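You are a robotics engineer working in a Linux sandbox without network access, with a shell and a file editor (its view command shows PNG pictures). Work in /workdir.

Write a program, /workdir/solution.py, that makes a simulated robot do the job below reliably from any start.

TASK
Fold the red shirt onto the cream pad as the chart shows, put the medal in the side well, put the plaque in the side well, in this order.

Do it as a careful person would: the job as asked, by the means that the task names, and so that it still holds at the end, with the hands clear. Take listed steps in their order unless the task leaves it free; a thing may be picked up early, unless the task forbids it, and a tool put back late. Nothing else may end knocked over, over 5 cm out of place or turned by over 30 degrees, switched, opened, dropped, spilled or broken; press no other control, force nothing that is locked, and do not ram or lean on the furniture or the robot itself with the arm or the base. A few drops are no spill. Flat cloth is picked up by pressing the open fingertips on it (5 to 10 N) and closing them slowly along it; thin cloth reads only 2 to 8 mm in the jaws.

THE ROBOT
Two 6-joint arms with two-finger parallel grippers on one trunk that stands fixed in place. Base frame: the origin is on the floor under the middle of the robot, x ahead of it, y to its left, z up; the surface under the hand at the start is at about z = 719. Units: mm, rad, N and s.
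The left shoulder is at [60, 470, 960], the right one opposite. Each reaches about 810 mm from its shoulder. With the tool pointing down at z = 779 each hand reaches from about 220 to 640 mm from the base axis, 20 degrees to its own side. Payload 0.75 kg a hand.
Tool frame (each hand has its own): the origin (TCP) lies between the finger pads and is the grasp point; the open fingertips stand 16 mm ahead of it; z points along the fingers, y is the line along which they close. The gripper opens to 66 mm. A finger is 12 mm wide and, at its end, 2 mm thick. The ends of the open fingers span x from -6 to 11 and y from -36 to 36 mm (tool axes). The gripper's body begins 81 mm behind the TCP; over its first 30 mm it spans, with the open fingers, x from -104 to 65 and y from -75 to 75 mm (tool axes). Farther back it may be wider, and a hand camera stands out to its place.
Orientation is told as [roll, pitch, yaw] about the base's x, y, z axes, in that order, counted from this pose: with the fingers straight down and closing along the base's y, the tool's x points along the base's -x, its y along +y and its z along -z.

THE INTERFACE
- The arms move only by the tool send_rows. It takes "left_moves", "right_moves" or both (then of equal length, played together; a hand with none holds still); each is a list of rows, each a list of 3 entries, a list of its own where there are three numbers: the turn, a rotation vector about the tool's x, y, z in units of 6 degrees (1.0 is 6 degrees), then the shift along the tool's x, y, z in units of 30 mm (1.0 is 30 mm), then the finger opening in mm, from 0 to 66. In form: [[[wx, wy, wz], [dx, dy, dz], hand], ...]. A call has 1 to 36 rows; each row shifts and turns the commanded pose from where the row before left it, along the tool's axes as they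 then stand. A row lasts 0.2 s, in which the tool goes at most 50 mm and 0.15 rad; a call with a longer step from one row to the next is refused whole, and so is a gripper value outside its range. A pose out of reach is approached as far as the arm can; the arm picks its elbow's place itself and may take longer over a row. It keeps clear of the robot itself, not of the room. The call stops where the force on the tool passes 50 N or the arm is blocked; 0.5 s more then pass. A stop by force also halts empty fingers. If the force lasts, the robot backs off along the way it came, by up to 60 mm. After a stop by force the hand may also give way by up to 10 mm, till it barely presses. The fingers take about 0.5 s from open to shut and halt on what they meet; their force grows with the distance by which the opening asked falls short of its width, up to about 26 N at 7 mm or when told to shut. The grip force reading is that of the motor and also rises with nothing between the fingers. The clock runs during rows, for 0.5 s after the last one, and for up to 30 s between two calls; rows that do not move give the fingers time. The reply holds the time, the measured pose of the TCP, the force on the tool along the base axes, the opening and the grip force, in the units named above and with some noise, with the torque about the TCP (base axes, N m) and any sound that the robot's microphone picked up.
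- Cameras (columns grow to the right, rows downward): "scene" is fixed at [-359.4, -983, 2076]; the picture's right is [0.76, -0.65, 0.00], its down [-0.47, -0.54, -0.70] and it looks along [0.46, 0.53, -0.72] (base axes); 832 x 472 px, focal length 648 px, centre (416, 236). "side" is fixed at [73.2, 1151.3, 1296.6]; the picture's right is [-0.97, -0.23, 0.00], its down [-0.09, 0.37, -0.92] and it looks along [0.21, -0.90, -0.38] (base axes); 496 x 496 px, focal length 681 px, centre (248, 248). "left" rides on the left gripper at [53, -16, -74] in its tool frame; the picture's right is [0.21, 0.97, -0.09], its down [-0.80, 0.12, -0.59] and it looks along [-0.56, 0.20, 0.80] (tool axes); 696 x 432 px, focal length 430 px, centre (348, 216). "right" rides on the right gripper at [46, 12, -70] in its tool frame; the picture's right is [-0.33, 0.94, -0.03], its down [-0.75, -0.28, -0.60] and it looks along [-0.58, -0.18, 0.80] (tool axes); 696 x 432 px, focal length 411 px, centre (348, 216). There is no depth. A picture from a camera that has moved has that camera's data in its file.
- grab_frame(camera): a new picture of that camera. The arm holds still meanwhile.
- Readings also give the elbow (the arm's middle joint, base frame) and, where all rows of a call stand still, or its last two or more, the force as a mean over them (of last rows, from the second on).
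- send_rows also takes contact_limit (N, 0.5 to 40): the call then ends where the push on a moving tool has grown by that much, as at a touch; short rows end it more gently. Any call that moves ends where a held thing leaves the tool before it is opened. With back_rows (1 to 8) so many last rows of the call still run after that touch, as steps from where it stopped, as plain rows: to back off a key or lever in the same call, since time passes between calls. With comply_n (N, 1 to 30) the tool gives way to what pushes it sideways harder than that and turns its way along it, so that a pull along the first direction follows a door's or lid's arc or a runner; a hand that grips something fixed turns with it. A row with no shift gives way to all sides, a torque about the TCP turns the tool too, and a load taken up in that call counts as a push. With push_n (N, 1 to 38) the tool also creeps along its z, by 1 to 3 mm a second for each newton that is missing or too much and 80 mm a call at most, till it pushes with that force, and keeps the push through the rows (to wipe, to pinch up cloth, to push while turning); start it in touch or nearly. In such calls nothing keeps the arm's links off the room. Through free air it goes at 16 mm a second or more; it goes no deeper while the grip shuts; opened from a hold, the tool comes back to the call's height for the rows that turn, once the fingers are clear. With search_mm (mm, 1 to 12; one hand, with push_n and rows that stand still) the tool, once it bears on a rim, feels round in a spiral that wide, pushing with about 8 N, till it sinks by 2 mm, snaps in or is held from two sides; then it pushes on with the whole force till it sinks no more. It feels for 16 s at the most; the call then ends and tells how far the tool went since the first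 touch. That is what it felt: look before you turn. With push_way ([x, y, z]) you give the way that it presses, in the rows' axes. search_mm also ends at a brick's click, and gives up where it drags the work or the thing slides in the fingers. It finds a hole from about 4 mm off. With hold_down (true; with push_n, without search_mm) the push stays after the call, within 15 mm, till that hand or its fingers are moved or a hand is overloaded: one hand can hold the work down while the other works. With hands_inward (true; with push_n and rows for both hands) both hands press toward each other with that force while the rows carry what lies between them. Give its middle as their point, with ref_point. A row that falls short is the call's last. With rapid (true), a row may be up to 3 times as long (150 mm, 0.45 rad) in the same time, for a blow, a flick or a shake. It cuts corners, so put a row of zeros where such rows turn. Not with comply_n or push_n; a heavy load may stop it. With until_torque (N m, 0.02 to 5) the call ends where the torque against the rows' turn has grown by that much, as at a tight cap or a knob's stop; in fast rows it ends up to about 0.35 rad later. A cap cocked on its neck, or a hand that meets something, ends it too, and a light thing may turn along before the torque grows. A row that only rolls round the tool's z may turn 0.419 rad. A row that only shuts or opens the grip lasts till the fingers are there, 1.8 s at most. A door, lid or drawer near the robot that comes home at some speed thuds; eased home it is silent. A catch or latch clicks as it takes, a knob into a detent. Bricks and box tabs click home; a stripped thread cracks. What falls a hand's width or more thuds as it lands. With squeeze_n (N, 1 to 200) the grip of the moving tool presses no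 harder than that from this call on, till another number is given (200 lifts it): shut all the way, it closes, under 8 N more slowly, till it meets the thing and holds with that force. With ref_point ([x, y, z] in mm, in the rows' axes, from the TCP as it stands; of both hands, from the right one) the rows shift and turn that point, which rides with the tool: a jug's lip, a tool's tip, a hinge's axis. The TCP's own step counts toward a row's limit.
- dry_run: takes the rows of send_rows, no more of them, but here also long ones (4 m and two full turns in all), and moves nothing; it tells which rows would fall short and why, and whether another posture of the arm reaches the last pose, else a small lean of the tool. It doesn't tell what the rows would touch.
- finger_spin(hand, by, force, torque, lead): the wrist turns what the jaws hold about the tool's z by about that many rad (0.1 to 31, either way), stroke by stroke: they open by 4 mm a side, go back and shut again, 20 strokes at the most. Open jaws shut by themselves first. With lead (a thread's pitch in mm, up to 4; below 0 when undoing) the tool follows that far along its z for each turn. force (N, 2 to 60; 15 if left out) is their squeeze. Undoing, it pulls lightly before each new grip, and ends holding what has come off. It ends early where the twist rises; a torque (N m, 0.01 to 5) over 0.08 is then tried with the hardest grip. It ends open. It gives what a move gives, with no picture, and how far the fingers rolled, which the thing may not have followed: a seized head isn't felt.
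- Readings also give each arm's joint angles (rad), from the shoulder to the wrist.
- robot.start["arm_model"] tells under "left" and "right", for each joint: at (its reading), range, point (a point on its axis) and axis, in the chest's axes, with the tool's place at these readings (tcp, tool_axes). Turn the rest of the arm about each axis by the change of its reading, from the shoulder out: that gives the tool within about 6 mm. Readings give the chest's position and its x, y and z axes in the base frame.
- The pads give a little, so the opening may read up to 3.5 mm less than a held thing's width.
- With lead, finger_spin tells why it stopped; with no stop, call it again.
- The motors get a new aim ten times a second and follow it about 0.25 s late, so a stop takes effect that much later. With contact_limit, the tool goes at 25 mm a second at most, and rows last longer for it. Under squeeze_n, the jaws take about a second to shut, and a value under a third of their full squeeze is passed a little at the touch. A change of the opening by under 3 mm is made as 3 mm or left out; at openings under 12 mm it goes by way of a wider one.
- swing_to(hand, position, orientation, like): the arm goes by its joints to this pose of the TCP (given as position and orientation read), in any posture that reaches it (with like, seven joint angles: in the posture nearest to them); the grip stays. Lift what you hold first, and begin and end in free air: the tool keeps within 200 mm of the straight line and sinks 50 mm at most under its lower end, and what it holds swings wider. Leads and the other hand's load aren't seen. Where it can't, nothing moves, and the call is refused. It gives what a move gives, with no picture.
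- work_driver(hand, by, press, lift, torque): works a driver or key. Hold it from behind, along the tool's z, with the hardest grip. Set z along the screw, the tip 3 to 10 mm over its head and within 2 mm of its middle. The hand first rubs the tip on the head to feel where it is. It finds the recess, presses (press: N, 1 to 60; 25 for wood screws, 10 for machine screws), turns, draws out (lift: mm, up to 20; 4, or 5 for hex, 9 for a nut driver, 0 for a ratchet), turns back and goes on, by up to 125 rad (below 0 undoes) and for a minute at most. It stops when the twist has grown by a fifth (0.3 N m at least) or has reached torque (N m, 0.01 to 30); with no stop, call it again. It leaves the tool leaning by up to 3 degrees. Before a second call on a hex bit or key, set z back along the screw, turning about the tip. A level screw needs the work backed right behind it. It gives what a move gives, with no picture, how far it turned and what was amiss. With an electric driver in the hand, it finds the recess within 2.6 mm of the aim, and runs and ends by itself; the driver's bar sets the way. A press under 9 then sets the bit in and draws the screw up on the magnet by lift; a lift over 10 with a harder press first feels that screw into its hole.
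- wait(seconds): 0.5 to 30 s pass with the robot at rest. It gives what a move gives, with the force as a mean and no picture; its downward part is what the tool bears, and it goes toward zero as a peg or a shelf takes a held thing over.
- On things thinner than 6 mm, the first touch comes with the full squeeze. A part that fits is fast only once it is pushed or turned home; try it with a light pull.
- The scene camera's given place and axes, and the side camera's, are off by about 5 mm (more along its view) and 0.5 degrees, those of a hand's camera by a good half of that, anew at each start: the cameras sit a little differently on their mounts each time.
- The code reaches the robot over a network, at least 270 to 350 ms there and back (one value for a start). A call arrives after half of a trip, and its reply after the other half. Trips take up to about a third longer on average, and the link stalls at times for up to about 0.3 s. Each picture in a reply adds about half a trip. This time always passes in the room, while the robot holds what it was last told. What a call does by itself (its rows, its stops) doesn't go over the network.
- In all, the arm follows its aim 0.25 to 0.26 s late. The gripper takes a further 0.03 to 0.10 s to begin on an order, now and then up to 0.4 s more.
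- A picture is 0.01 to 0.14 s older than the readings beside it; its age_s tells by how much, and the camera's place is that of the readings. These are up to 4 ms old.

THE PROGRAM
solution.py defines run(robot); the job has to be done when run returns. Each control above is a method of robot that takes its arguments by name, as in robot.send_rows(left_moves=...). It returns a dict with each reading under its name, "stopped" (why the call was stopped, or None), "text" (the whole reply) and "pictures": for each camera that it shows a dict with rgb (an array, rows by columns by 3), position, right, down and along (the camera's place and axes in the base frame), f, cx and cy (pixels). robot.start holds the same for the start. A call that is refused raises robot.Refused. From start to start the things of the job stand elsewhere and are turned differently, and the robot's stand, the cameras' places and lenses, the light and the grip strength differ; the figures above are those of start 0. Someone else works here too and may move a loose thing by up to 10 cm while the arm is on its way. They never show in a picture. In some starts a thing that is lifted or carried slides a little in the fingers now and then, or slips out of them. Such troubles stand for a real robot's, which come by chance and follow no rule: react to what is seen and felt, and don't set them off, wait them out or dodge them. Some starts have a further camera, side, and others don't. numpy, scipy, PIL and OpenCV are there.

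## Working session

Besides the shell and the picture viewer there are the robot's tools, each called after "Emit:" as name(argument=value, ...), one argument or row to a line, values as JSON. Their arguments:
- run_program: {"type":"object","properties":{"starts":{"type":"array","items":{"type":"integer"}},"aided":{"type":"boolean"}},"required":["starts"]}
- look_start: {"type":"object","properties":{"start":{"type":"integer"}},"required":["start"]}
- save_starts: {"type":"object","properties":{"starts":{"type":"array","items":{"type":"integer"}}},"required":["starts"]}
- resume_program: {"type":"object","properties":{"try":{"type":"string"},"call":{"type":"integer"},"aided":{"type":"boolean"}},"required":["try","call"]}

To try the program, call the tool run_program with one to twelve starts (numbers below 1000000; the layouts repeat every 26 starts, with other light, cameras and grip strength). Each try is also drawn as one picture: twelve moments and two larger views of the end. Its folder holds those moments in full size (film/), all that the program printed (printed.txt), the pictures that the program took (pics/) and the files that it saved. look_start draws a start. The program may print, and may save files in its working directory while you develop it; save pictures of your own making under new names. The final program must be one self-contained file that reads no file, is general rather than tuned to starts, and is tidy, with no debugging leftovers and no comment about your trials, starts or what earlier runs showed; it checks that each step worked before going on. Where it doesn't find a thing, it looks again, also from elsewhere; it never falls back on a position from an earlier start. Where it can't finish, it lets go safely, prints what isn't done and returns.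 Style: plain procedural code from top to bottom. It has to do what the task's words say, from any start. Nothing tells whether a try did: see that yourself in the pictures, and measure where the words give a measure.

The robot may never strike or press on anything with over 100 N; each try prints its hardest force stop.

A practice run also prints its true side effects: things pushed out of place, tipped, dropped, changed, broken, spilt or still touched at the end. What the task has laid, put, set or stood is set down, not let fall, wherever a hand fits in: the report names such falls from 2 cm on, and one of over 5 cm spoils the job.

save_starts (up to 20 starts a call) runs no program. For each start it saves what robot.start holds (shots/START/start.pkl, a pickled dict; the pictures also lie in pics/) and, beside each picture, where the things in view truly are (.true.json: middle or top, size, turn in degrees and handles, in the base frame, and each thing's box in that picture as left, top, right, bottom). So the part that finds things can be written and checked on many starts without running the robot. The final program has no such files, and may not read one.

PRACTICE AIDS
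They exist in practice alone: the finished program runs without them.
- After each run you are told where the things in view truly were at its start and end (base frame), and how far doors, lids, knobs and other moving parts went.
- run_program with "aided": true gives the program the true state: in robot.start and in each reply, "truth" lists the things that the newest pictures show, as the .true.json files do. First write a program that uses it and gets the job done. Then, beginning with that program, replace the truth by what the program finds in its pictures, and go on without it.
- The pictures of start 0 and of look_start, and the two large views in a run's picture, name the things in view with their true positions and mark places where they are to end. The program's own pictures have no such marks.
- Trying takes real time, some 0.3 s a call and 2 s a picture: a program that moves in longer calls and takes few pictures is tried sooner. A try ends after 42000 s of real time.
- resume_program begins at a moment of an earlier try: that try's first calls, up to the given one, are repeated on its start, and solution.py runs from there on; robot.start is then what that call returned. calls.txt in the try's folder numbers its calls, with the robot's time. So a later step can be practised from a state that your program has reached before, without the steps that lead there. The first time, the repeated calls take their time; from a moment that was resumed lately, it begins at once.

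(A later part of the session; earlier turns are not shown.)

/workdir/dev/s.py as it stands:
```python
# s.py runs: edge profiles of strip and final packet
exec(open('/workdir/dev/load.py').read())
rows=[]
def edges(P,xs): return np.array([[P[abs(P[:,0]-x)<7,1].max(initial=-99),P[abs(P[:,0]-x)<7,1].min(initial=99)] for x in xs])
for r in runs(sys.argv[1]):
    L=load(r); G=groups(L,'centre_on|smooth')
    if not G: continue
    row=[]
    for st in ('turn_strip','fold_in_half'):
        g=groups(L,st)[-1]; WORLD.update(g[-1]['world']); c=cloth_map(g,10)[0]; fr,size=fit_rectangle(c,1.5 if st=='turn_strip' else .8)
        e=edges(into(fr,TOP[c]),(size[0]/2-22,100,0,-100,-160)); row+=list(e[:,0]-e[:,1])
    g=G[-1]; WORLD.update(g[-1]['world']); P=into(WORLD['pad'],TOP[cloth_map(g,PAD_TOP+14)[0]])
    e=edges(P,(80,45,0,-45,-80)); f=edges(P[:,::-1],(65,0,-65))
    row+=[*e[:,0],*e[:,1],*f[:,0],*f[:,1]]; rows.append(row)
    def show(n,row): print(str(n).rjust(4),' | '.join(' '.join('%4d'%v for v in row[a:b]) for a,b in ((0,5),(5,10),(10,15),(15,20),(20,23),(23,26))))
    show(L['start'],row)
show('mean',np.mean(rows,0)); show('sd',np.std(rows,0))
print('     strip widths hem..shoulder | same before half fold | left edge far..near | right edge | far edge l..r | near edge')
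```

Emit:
run_program(
  starts=[365,366,369,371,374,376,377,378,380,384,388,393],
  aided=true,
)

```text
start 365: the program ran to its end; ended at 531 s after 276 calls; force stops 0; side effects: none; picture: runs/056_start365/film.png
truly, at the start (base frame, mm): red shirt middle [354.0, -26.0, 742.0], its own corners (two of the hem, then the upper outer ends) [[301.0, -45.0, 723.0], [358.0, -21.0, 722.0], [380.0, -91.0, 721.0], [321.0, 92.0, 721.0]], the middle of its top edge [403.0, 4.0, 722.0], 22% lying open; medal middle [426.0, -229.0, 730.0], turned -90.0 degrees; side well top [427.0, 333.0, 726.0], turned -92.0 degrees; plaque middle [267.0, -283.0, 729.0], turned 63.0 degrees; shadow box middle [430.0, 443.0, 736.0], turned -92.0 degrees
truly, at the end (base frame, mm): red shirt middle [428.0, 478.0, 748.0], its own corners (two of the hem, then the upper outer ends) [[541.0, 527.0, 749.0], [529.0, 469.0, 747.0], [423.0, 471.0, 743.0], [432.0, 442.0, 752.0]], the middle of its top edge [525.0, 470.0, 748.0], 27% lying open; medal middle [479.0, 331.0, 736.0], turned -1.0 degrees; side well top [426.0, 334.0, 726.0], turned -92.0 degrees; plaque middle [375.0, 337.0, 735.0], turned 88.0 degrees; shadow box middle [430.0, 444.0, 736.0], turned -92.0 degrees; pad middle [431.0, 487.0, 734.0]; spray bottle trigger middle [605.0, -771.0, 1085.0], turned to -0.0 degrees (shut 0.0, open 20.0)
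truly, parts that move: spray bottle trigger turns from 0 (shut) to 20 (open) degrees: -0 at the start, -0 to -0 on the way, -0 at the end; white frame strut turns from 0 (shut) to 38 (open) degrees: 38.4 at the start, 38.4 to 38.4 on the way, 38.4 at the end
The shirt is 210 by 184 mm, 9 mm off the middle and 1 degrees askew.
Carrying the medal: a move was stopped in row 15 (right hand): the held thing left the tool; the commanded pose is now the measured one

start 366: the program ran to its end; ended at 523 s after 288 calls; force stops 0; side effects: none; picture: runs/056_start366/film.png
truly, at the start (base frame, mm): red shirt middle [407.0, -23.0, 748.0], its own corners (two of the hem, then the upper outer ends) [[352.0, -31.0, 729.0], [412.0, -19.0, 728.0], [421.0, -92.0, 727.0], [397.0, 99.0, 727.0]], the middle of its top edge [461.0, -2.0, 728.0], 22% lying open; medal middle [433.0, -235.0, 735.0], turned -121.0 degrees; side well top [485.0, 293.0, 732.0], turned -101.0 degrees; plaque middle [283.0, -255.0, 734.0], turned 167.0 degrees
truly, at the end (base frame, mm): red shirt middle [511.0, 433.0, 755.0], its own corners (two of the hem, then the upper outer ends) [[619.0, 436.0, 754.0], [596.0, 388.0, 761.0], [495.0, 449.0, 751.0], [518.0, 417.0, 755.0]], the middle of its top edge [612.0, 415.0, 753.0], 26% lying open; medal middle [532.0, 276.0, 741.0], turned -101.0 degrees; side well top [485.0, 292.0, 732.0], turned -101.0 degrees; plaque middle [436.0, 301.0, 740.0], turned 79.0 degrees; shadow box middle [505.0, 400.0, 742.0], turned -101.0 degrees; pad middle [514.0, 442.0, 740.0]; spray bottle trigger middle [597.0, -748.0, 1091.0], turned to -0.0 degrees (shut 0.0, open 20.0)
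truly, parts that move: spray bottle trigger turns from 0 (shut) to 20 (open) degrees: -0 at the start, -0 to -0 on the way, -0 at the end; white frame strut turns from 0 (shut) to 38 (open) degrees: 38.4 at the start, 38.4 to 38.4 on the way, 38.4 at the end
Carrying the plaque: a move was stopped in row 7 (right hand): the held thing left the tool; the commanded pose is now the measured one
Carrying the plaque: a move was stopped in row 6 (right hand): the held thing left the tool; the commanded pose is now the measured one
The shirt is 205 by 179 mm, 8 mm off the middle and 2 degrees askew.

start 369: the program ran to its end; ended at 472 s after 251 calls; force stops 0; side effects: none; picture: runs/056_start369/film.png
truly, at the start (base frame, mm): red shirt middle [400.0, 58.0, 735.0], its own corners (two of the hem, then the upper outer ends) [[347.0, 41.0, 716.0], [405.0, 63.0, 715.0], [425.0, -7.0, 714.0], [370.0, 177.0, 715.0]], the middle of its top edge [450.0, 87.0, 715.0], 22% lying open; medal middle [268.0, -232.0, 723.0], turned -74.0 degrees; side well top [491.0, 334.0, 719.0], turned -103.0 degrees; plaque middle [396.0, -284.0, 722.0], turned -86.0 degrees
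truly, at the end (base frame, mm): red shirt middle [519.0, 477.0, 742.0], its own corners (two of the hem, then the upper outer ends) [[629.0, 473.0, 745.0], [617.0, 417.0, 745.0], [563.0, 519.0, 740.0], [518.0, 430.0, 745.0]], the middle of its top edge [608.0, 450.0, 739.0], 25% lying open; medal middle [543.0, 323.0, 729.0], turned -13.0 degrees; side well top [491.0, 334.0, 719.0], turned -103.0 degrees; plaque middle [450.0, 344.0, 728.0], turned -102.0 degrees; shadow box middle [516.0, 441.0, 729.0], turned -103.0 degrees; pad middle [526.0, 483.0, 727.0]; spray bottle middle [477.0, -738.0, 988.0], turned -82.0 degrees
truly, parts that move: white frame strut turns from 0 (shut) to 38 (open) degrees: 38.4 at the start, 38.4 to 38.4 on the way, 38.4 at the end
The shirt is 208 by 182 mm, 9 mm off the middle and 6 degrees askew.

start 371: the program ran to its end; ended at 481 s after 252 calls; force stops 0; side effects: none; picture: runs/056_start371/film.png
truly, at the start (base frame, mm): red shirt middle [350.0, 160.0, 738.0], its own corners (two of the hem, then the upper outer ends) [[295.0, 149.0, 719.0], [355.0, 165.0, 717.0], [367.0, 92.0, 717.0], [334.0, 282.0, 717.0]], the middle of its top edge [403.0, 183.0, 718.0], 22% lying open; medal middle [244.0, -200.0, 726.0], turned -119.0 degrees; side well top [393.0, 459.0, 722.0], turned -99.0 degrees; plaque middle [400.0, -154.0, 725.0], turned 161.0 degrees; shadow box middle [411.0, 568.0, 732.0], turned -99.0 degrees; pad middle [418.0, 611.0, 730.0]
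truly, at the end (base frame, mm): red shirt middle [416.0, 620.0, 745.0], its own corners (two of the hem, then the upper outer ends) [[516.0, 630.0, 742.0], [533.0, 576.0, 745.0], [402.0, 652.0, 742.0], [433.0, 584.0, 747.0]], the middle of its top edge [507.0, 596.0, 740.0], 26% lying open; medal middle [447.0, 449.0, 732.0], turned 82.0 degrees; side well top [393.0, 459.0, 722.0], turned -99.0 degrees; plaque middle [348.0, 466.0, 731.0], turned 80.0 degrees; shadow box middle [411.0, 568.0, 732.0], turned -99.0 degrees; spray bottle middle [560.0, -674.0, 991.0], turned -4.0 degrees; pad middle [418.0, 611.0, 730.0]
truly, parts that move: white frame strut turns from 0 (shut) to 38 (open) degrees: 38.4 at the start, 38.4 to 38.4 on the way, 38.4 at the end
The shirt is 211 by 175 mm, 8 mm off the middle and 2 degrees askew.

start 374: the program ran to its end; ended at 526 s after 277 calls; force stops 0; side effects: none; picture: runs/056_start374/film.png
truly, at the start (base frame, mm): red shirt middle [467.0, 54.0, 734.0], its own corners (two of the hem, then the upper outer ends) [[420.0, 24.0, 715.0], [470.0, 60.0, 714.0], [507.0, -3.0, 713.0], [408.0, 162.0, 714.0]], the middle of its top edge [507.0, 94.0, 714.0], 22% lying open; medal middle [409.0, -233.0, 723.0], turned -64.0 degrees; side well top [412.0, 411.0, 718.0], turned -70.0 degrees; plaque middle [588.0, -181.0, 721.0], turned 99.0 degrees
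truly, at the end (base frame, mm): red shirt middle [349.0, 548.0, 742.0], its own corners (two of the hem, then the upper outer ends) [[449.0, 602.0, 749.0], [457.0, 566.0, 745.0], [346.0, 629.0, 732.0], [369.0, 528.0, 743.0]], the middle of its top edge [451.0, 564.0, 749.0], 26% lying open; medal middle [461.0, 427.0, 729.0], turned 19.0 degrees; side well top [412.0, 411.0, 718.0], turned -70.0 degrees; plaque middle [367.0, 394.0, 727.0], turned 109.0 degrees; shadow box middle [373.0, 514.0, 728.0], turned -70.0 degrees; pad middle [358.0, 555.0, 726.0]
truly, parts that move: white frame strut turns from 0 (shut) to 38 (open) degrees: 38.4 at the start, 38.4 to 38.4 on the way, 38.4 at the end
The shirt is 209 by 172 mm, 13 mm off the middle and 6 degrees askew.

start 376: the program ran to its end; ended at 525 s after 268 calls; force stops 0; side effects: none; picture: runs/056_start376/film.png
truly, at the start (base frame, mm): red shirt middle [414.0, 35.0, 749.0], its own corners (two of the hem, then the upper outer ends) [[363.0, 13.0, 730.0], [419.0, 41.0, 729.0], [446.0, -28.0, 729.0], [373.0, 151.0, 729.0]], the middle of its top edge [461.0, 69.0, 729.0], 22% lying open; medal middle [425.0, -251.0, 736.0], turned -93.0 degrees; side well top [476.0, 341.0, 734.0], turned -100.0 degrees; plaque middle [254.0, -218.0, 736.0], turned -84.0 degrees
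truly, at the end (base frame, mm): red shirt middle [490.0, 488.0, 757.0], its own corners (two of the hem, then the upper outer ends) [[601.0, 475.0, 759.0], [606.0, 426.0, 754.0], [466.0, 516.0, 754.0], [496.0, 455.0, 759.0]], the middle of its top edge [579.0, 464.0, 751.0], 26% lying open; medal middle [526.0, 333.0, 742.0], turned -10.0 degrees; side well top [476.0, 341.0, 734.0], turned -100.0 degrees; plaque middle [434.0, 349.0, 742.0], turned -100.0 degrees; spray bottle trigger middle [484.0, -648.0, 1093.0], turned to -0.0 degrees (shut 0.0, open 20.0); spray bottle middle [504.0, -678.0, 1002.0], turned -57.0 degrees; shadow box middle [495.0, 450.0, 744.0], turned -100.0 degrees; pad middle [502.0, 492.0, 742.0]
truly, parts that move: spray bottle trigger turns from 0 (shut) to 20 (open) degrees: -0 at the start, -0 to -0 on the way, -0 at the end; white frame strut turns from 0 (shut) to 38 (open) degrees: 38.4 at the start, 38.4 to 38.4 on the way, 38.4 at the end
The shirt is 221 by 173 mm, 10 mm off the middle and 5 degrees askew.
Carrying the medal: a move was stopped in row 19 (right hand): the held thing left the tool; the commanded pose is now the measured one

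start 377: the program ran to its end; ended at 570 s after 293 calls; force stops 0; side effects: none; picture: runs/056_start377/film.png
truly, at the start (base frame, mm): red shirt middle [410.0, -79.0, 743.0], its own corners (two of the hem, then the upper outer ends) [[378.0, -124.0, 724.0], [411.0, -71.0, 723.0], [469.0, -116.0, 723.0], [315.0, 0.0, 723.0]], the middle of its top edge [433.0, -25.0, 723.0], 22% lying open; medal middle [380.0, -294.0, 731.0], turned -61.0 degrees; side well top [365.0, 305.0, 728.0], turned -81.0 degrees; plaque middle [498.0, -309.0, 731.0], turned 19.0 degrees
truly, at the end (base frame, mm): red shirt middle [337.0, 460.0, 750.0], its own corners (two of the hem, then the upper outer ends) [[437.0, 507.0, 750.0], [439.0, 470.0, 747.0], [336.0, 393.0, 748.0], [351.0, 434.0, 756.0]], the middle of its top edge [432.0, 488.0, 746.0], 26% lying open; medal middle [412.0, 314.0, 737.0], turned 9.0 degrees; side well top [365.0, 305.0, 728.0], turned -81.0 degrees; plaque middle [321.0, 299.0, 737.0], turned 99.0 degrees; pad middle [341.0, 455.0, 736.0]; shadow box middle [348.0, 414.0, 738.0], turned -81.0 degrees; large picture frame middle [612.0, 511.0, 729.0], turned 100.0 degrees; grey frame glass middle [612.0, 511.0, 728.0], turned 100.0 degrees; spotted backing board middle [612.0, 511.0, 726.0], turned 100.0 degrees
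truly, parts that move: spray bottle trigger turns from 0 (shut) to 20 (open) degrees: -0 at the start, -0 to -0 on the way, -0 at the end
Carrying the medal: a move was stopped in row 5 (right hand): the held thing left the tool; the commanded pose is now the measured one
The shirt is 206 by 185 mm, 9 mm off the middle and 1 degrees askew.

start 378: the program ran to its end; ended at 492 s after 252 calls; force stops 0; side effects: none; picture: runs/056_start378/film.png
truly, at the start (base frame, mm): red shirt middle [363.0, -75.0, 742.0], its own corners (two of the hem, then the upper outer ends) [[312.0, -96.0, 723.0], [368.0, -70.0, 722.0], [393.0, -139.0, 721.0], [325.0, 42.0, 721.0]], the middle of its top edge [411.0, -43.0, 722.0], 22% lying open; medal middle [281.0, -328.0, 729.0], turned -106.0 degrees; side well top [342.0, 272.0, 726.0], turned -87.0 degrees; plaque middle [407.0, -362.0, 728.0], turned -106.0 degrees
truly, at the end (base frame, mm): red shirt middle [327.0, 421.0, 750.0], its own corners (two of the hem, then the upper outer ends) [[421.0, 457.0, 747.0], [437.0, 415.0, 744.0], [306.0, 415.0, 747.0], [352.0, 390.0, 753.0]], the middle of its top edge [429.0, 390.0, 752.0], 26% lying open; medal middle [390.0, 277.0, 735.0], turned -86.0 degrees; side well top [341.0, 274.0, 726.0], turned -88.0 degrees; plaque middle [296.0, 273.0, 734.0], turned -88.0 degrees; pad middle [335.0, 426.0, 734.0]; shadow box middle [337.0, 384.0, 736.0], turned -88.0 degrees; large picture frame middle [638.0, 419.0, 727.0], turned 92.0 degrees; grey frame glass middle [638.0, 419.0, 726.0], turned 92.0 degrees; spotted backing board middle [638.0, 419.0, 724.0], turned 92.0 degrees; spray bottle trigger middle [537.0, -803.0, 1085.0], turned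 to -0.0 degrees (shut 0.0, open 20.0); spray bottle middle [573.0, -799.0, 995.0], turned 7.0 degrees
truly, parts that move: spray bottle trigger turns from 0 (shut) to 20 (open) degrees: -0 at the start, -0 to -0 on the way, -0 at the end; white frame strut turns from 0 (shut) to 38 (open) degrees: 38.4 at the start, 38.4 to 38.4 on the way, 38.4 at the end
The shirt is 209 by 181 mm, 10 mm off the middle and 3 degrees askew.

start 380: the program ran to its end; ended at 510 s after 263 calls; force stops 0; side effects: none; picture: runs/056_start380/film.png
truly, at the start (base frame, mm): red shirt middle [462.0, 2.0, 749.0], its own corners (two of the hem, then the upper outer ends) [[413.0, -24.0, 730.0], [466.0, 8.0, 729.0], [499.0, -58.0, 728.0], [412.0, 114.0, 728.0]], the middle of its top edge [506.0, 39.0, 729.0], 22% lying open; medal middle [363.0, -279.0, 737.0], turned -119.0 degrees; plaque middle [519.0, -271.0, 736.0], turned -77.0 degrees; shadow box middle [485.0, 419.0, 743.0], turned -95.0 degrees
truly, at the end (base frame, mm): red shirt middle [483.0, 462.0, 758.0], its own corners (two of the hem, then the upper outer ends) [[572.0, 477.0, 755.0], [583.0, 421.0, 758.0], [458.0, 490.0, 757.0], [520.0, 446.0, 757.0]], the middle of its top edge [585.0, 431.0, 759.0], 25% lying open; medal middle [527.0, 306.0, 743.0], turned -95.0 degrees; side well top [475.0, 310.0, 733.0], turned -95.0 degrees; plaque middle [431.0, 315.0, 742.0], turned -95.0 degrees; shadow box middle [485.0, 420.0, 743.0], turned -95.0 degrees; pad middle [489.0, 463.0, 741.0]; spray bottle trigger middle [628.0, -691.0, 1092.0], turned to -0.0 degrees (shut 0.0, open 20.0); spray bottle middle [646.0, -724.0, 1002.0], turned -62.0 degrees
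truly, parts that move: spray bottle trigger turns from 0 (shut) to 20 (open) degrees: -0 at the start, -0 to -0 on the way, -0 at the end; white frame strut turns from 0 (shut) to 38 (open) degrees: 38.4 at the start, 38.4 to 38.4 on the way, 38.4 at the end
The shirt is 202 by 175 mm, 5 mm off the middle and 4 degrees askew.

start 384: the program ran to its end; ended at 557 s after 290 calls; force stops 0; side effects: none; picture: runs/056_start384/film.png
truly, at the start (base frame, mm): red shirt middle [392.0, -164.0, 735.0], its own corners (two of the hem, then the upper outer ends) [[336.0, -162.0, 716.0], [398.0, -161.0, 715.0], [392.0, -234.0, 714.0], [406.0, -42.0, 715.0]], the middle of its top edge [449.0, -155.0, 715.0], 22% lying open; medal middle [351.0, -366.0, 722.0], turned -94.0 degrees; side well top [519.0, 235.0, 719.0], turned -101.0 degrees; plaque middle [482.0, -394.0, 721.0], turned 78.0 degrees; shadow box middle [540.0, 344.0, 729.0], turned -101.0 degrees
truly, at the end (base frame, mm): red shirt middle [541.0, 387.0, 742.0], its own corners (two of the hem, then the upper outer ends) [[652.0, 403.0, 750.0], [612.0, 312.0, 739.0], [591.0, 427.0, 741.0], [535.0, 370.0, 742.0]], the middle of its top edge [635.0, 369.0, 741.0], 27% lying open; medal middle [573.0, 228.0, 728.0], turned -11.0 degrees; side well top [518.0, 235.0, 719.0], turned -101.0 degrees; plaque middle [474.0, 242.0, 727.0], turned 78.0 degrees; pad middle [547.0, 386.0, 727.0]; shadow box middle [539.0, 343.0, 729.0], turned -101.0 degrees; spray bottle trigger middle [499.0, -798.0, 1078.0], turned to -0.0 degrees (shut 0.0, open 20.0)
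truly, parts that move: spray bottle trigger turns from 0 (shut) to 20 (open) degrees: -0 at the start, -0 to -0 on the way, -0 at the end; white frame strut turns from 0 (shut) to 38 (open) degrees: 38.4 at the start, 38.4 to 38.4 on the way, 38.4 at the end
Carrying the medal: a move was stopped in row 1 (right hand): the held thing left the tool; the commanded pose is now the measured one
The shirt is 207 by 183 mm, 3 mm off the middle and 4 degrees askew.
Carrying the medal: a move was stopped in row 16 (right hand): the held thing left the tool; the commanded pose is now the measured one
Carrying the medal: a move was stopped in row 11 (right hand): the held thing left the tool; the commanded pose is now the measured one
Carrying the plaque: a move was stopped in row 18 (right hand): the held thing left the tool; the commanded pose is now the measured one

start 388: the program ran to its end; ended at 512 s after 267 calls; force stops 0; side effects: none; picture: runs/056_start388/film.png
truly, at the start (base frame, mm): red shirt middle [517.0, 45.0, 735.0], its own corners (two of the hem, then the upper outer ends) [[466.0, 22.0, 716.0], [521.0, 51.0, 715.0], [549.0, -17.0, 715.0], [473.0, 160.0, 715.0]], the middle of its top edge [563.0, 80.0, 715.0], 22% lying open; medal middle [389.0, -242.0, 722.0], turned -114.0 degrees; side well top [562.0, 307.0, 719.0], turned -93.0 degrees; plaque middle [538.0, -277.0, 722.0], turned -96.0 degrees
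truly, at the end (base frame, mm): red shirt middle [550.0, 450.0, 744.0], its own corners (two of the hem, then the upper outer ends) [[659.0, 451.0, 746.0], [659.0, 398.0, 747.0], [529.0, 488.0, 746.0], [558.0, 408.0, 745.0]], the middle of its top edge [631.0, 423.0, 742.0], 26% lying open; medal middle [616.0, 304.0, 728.0], turned -93.0 degrees; side well top [563.0, 305.0, 719.0], turned -93.0 degrees; plaque middle [516.0, 305.0, 728.0], turned -93.0 degrees; pad middle [570.0, 458.0, 727.0]; shadow box middle [568.0, 415.0, 729.0], turned -93.0 degrees
truly, parts that move: spray bottle trigger turns from 0 (shut) to 20 (open) degrees: -0 at the start, -0 to -0 on the way, -0 at the end; white frame strut turns from 0 (shut) to 38 (open) degrees: 38.5 at the start, 38.5 to 38.5 on the way, 38.5 at the end
The shirt is 214 by 180 mm, 17 mm off the middle and 8 degrees askew.

start 393: the program ran to its end; ended at 578 s after 293 calls; force stops 0; side effects: none; picture: runs/056_start393/film.png
truly, at the start (base frame, mm): red shirt middle [360.0, -196.0, 749.0], its own corners (two of the hem, then the upper outer ends) [[306.0, -208.0, 730.0], [366.0, -191.0, 729.0], [379.0, -263.0, 729.0], [342.0, -74.0, 729.0]], the middle of its top edge [413.0, -171.0, 729.0], 22% lying open; medal middle [348.0, -421.0, 736.0], turned -106.0 degrees; side well top [385.0, 168.0, 733.0], turned -92.0 degrees; plaque middle [464.0, -389.0, 736.0], turned -51.0 degrees; shadow box middle [389.0, 278.0, 743.0], turned -92.0 degrees; pad middle [391.0, 321.0, 741.0]
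truly, at the end (base frame, mm): red shirt middle [378.0, 303.0, 757.0], its own corners (two of the hem, then the upper outer ends) [[482.0, 309.0, 757.0], [476.0, 282.0, 756.0], [420.0, 365.0, 755.0], [399.0, 235.0, 762.0]], the middle of its top edge [479.0, 312.0, 761.0], 25% lying open; medal middle [438.0, 152.0, 742.0], turned 0.0 degrees; side well top [390.0, 154.0, 733.0], turned -90.0 degrees; plaque middle [345.0, 155.0, 742.0], turned -90.0 degrees; pad middle [390.0, 307.0, 741.0]; shadow box middle [390.0, 264.0, 743.0], turned -90.0 degrees; large picture frame middle [674.0, 390.0, 735.0], turned 94.0 degrees; grey frame glass middle [674.0, 390.0, 734.0], turned 94.0 degrees; spotted backing board middle [674.0, 390.0, 732.0], turned 94.0 degrees
truly, parts that move: white frame strut turns from 0 (shut) to 38 (open) degrees: 38.4 at the start, 38.4 to 38.4 on the way, 38.4 at the end; spray bottle trigger turns from 0 (shut) to 20 (open) degrees: -0 at the start, -0 to -0 on the way, -0 at the end
The shirt is 209 by 171 mm, 14 mm off the middle and 3 degrees askew.
Carrying the medal: a move was stopped in row 5 (right hand): the held thing left the tool; the commanded pose is now the measured one
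Carrying the plaque: a move was stopped in row 9 (left hand): the held thing left the tool; the commanded pose is now the measured one
```

```bash
cd /workdir && ls && ls runs | tail -15 && python3 dev/r.py 056 300 4; python3 dev/s.py 056; python3 dev/q.py 056; wc -l src/*.py
```

```text
__pycache__
dev
pics
runs
shots
solution.py
src
start0
tmp
055_start360
055_start362
055_start367
056_start365
056_start366
056_start369
056_start371
056_start374
056_start376
056_start377
056_start378
056_start380
056_start384
056_start388
056_start393
 365 hull 220x196 c(  1,-10) a  0 fill 0.92 | med 209x184 c(  2, -8) a -1 out(far,l,near,r) [5 5 7 5] | vs target [ 2 -2 -1 18] | N [93 -7] top 32
 366 hull 219x187 c(  7, -9) a -2 fill 0.90 | med 205x178 c(  3, -6) a -2 out(far,l,near,r) [10  2  3  6] | vs target [ 5 -1 -9 17] | N [101   1] top 29
 369 hull 216x196 c( -3, -9) a -5 fill 0.89 | med 207x181 c(  0, -8) a -5 out(far,l,near,r) [1 6 7 8] | vs target [-1  4 -3 26] | N [89  1] top 35
 371 hull 223x191 c(  5, 10) a  1 fill 0.88 | med 210x174 c(  2,  8) a  2 out(far,l,near,r) [9 9 2 7] | vs target [ 8 17 -3 -7] | N [ 80 -10] top 30
 374 hull 227x193 c(  0,-12) a -6 fill 0.84 | med 209x171 c( -5,-12) a -7 out(far,l,near,r) [14 12  5  8] | vs target [-1 -7  6 29] | N [93  0] top 37
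 376 hull 231x186 c( -2,-11) a -2 fill 0.89 | med 220x173 c(  0, -9) a -5 out(far,l,near,r) [ 5  6 10  4] | vs target [ 4 -4  5 18] | N [70  7] top 30
 377 hull 219x191 c(  1,  7) a  1 fill 0.91 | med 206x184 c(  0,  8) a  0 out(far,l,near,r) [7 2 6 4] | vs target [ 2 14  0 -3] | N [89  6] top 34
 378 hull 224x194 c( -1,-11) a -2 fill 0.87 | med 208x181 c( -5, -7) a -3 out(far,l,near,r) [13  3  3  9] | vs target [-3 -3  6 23] | N [107 -28] top 31
 380 hull 232x191 c(  8, -5) a  4 fill 0.83 | med 201x176 c( -4, -1) a  4 out(far,l,near,r) [28  2  3 11] | vs target [20  5  1  5] | N [100 -29] top 43
 384 hull 214x189 c( -1, -3) a -3 fill 0.93 | med 206x183 c( -1, -2) a -3 out(far,l,near,r) [4 1 3 4] | vs target [-1  7 -4 12] | N [89  0] top 40
 388 hull 224x186 c(-10,-12) a -7 fill 0.92 | med 214x179 c(-10,-13) a -8 out(far,l,near,r) [4 3 5 2] | vs target [-7  1 13 28] | N [72 -6] top 41
 393 hull 218x189 c(-10, -7) a  0 fill 0.88 | med 208x170 c(-13, -4) a -2 out(far,l,near,r) [9 9 3 9] | vs target [-11  -4  10  13] | N [104  17] top 36
 365  162  169  178  179  180 |  168  168  177  181  177 |   79   86   85   84   86 | -107 -105 -100  -99  -98 |  109  108  110 | -106 -103 -102
 366  161  158  164  166  164 |  161  159  161  165  164 |   81   80   84   83   87 | -106 -103 -101  -91  -87 |  108  105  112 |  -96 -100  -99
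 369  160  164  174  170  168 |  170  166  172  173  168 |   80   83   82   85   92 | -115 -108 -101  -91  -87 |  108  105   99 | -102 -105 -105
 371  155  165  161  168  167 |  155  164  157  164  165 |   93  107   97   93   91 |  -83  -82  -79  -75  -73 |  100  112  117 | -104 -103  -99
 374  156  153  151  188  153 |  160  154  152  186  153 |   62   77   82   78   79 | -117 -111 -103  -92  -84 |   75  102  108 | -105 -109 -115
 376  158  154  158  178  160 |  158  156  157  176  160 |   64   79   81   81   84 | -107 -105  -98  -87  -80 |  112  111  108 | -114 -111 -111
 377  156  166  168  172  170 |  163  169  168  171  172 |  100  104  102  101   99 |  -86  -84  -85  -81  -78 |  105  104  100 | -110 -100  -98
 378  156  157  164  172  164 |  159  161  164  174  164 |   79   82   81   85   87 | -111 -105  -99  -91  -83 |   91  104   95 | -109 -108 -115
 380  157  158  156  178  166 |  156  157  157  177  168 |   93   92   88   83   81 |  -93  -92  -91  -89  -91 |   88   95  129 | -110 -105 -103
 384  160  176  172  172  170 |  162  177  171  173  172 |   86   87   90   92   93 |  -97  -96  -95  -92  -86 |  108   99   99 | -103 -105 -105
 388  162  159  161  185  165 |  161  159  159  184  164 |   55   71   76   83   88 | -117 -114 -107  -99  -87 |   64   97   94 | -111 -120 -121
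 393  160  159  154  164  154 |  160  162  159  166  157 |   85   82   82   82   82 | -102  -99  -93  -87  -81 |   97   91   86 | -117 -120 -119
mean  158  161  163  174  165 |  161  163  163  174  165 |   80   86   86   86   88 | -103 -100  -96  -89  -84 |   97  103  105 | -107 -107 -108
  sd    2    6    7    7    6 |    4    6    7    6    6 |   12   10    7    6    5 |   11    9    7    6    6 |   14    5   11 |    5    6    7
     strip widths hem..shoulder | same before half fold | left edge far..near | right edge | far edge l..r | near edge
start  pull   ang    N0  flap    N1  edge  gap1  gap2  coff     w    Ny N-hem     W   out
  377    37    24    62   161    72     7    79    77     5   168     5    -6   191     7
  374    52    24    70   162    91     6    97    97   -20   154     0    -6   191    14
  371    53    23    61   165    75    11    86    99   -12   160   -11   -16   192     9
  378    53    22    68   163    81    11    92    91   -13   162   -26     1   191    12
  365    55    22    66   161    84    13    97    79    -6   172    -4    -9   195     3
  376    59    21    64   162    70     5    75   105    -9   157     5   -27   184     5
  369    61    24    63   161    75    11    86    77    -2   169     3   -15   196     1
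  366    69    22    61   162    75     8    83    78    -5   162     5     3   187    10
  388    70    38    66   160    84     7    91   102   -11   157    -7   -28   185     4
  384    76    41    65   164    80    -4    75    68    13   173     6     0   188     3
  380    90    24    73   167    93    11   104   106   -20   157   -29     7   188    27
  393    90    38    75   162    78     2    80    80     8   159    13    -1   188     9
  376    64    27    66   163    79     7    87    88    -6   162    -3    -8   190     9
    8    15     7     4     1     6     4     8    12    10     6    12    11     3     6
 0.32  0.14  0.56 -0.12 -0.33 -0.52 -0.65 -0.75 -0.82  1.00  0.65  0.69  0.12  0.01 -0.56
  369 src/a_arm.py
   58 src/b_cam.py
  167 src/c_cal.py
  226 src/d_see.py
  125 src/e_blocks.py
  275 src/f_cloth.py
  161 src/g_pack.py
   51 src/z_run.py
 1432 total
```

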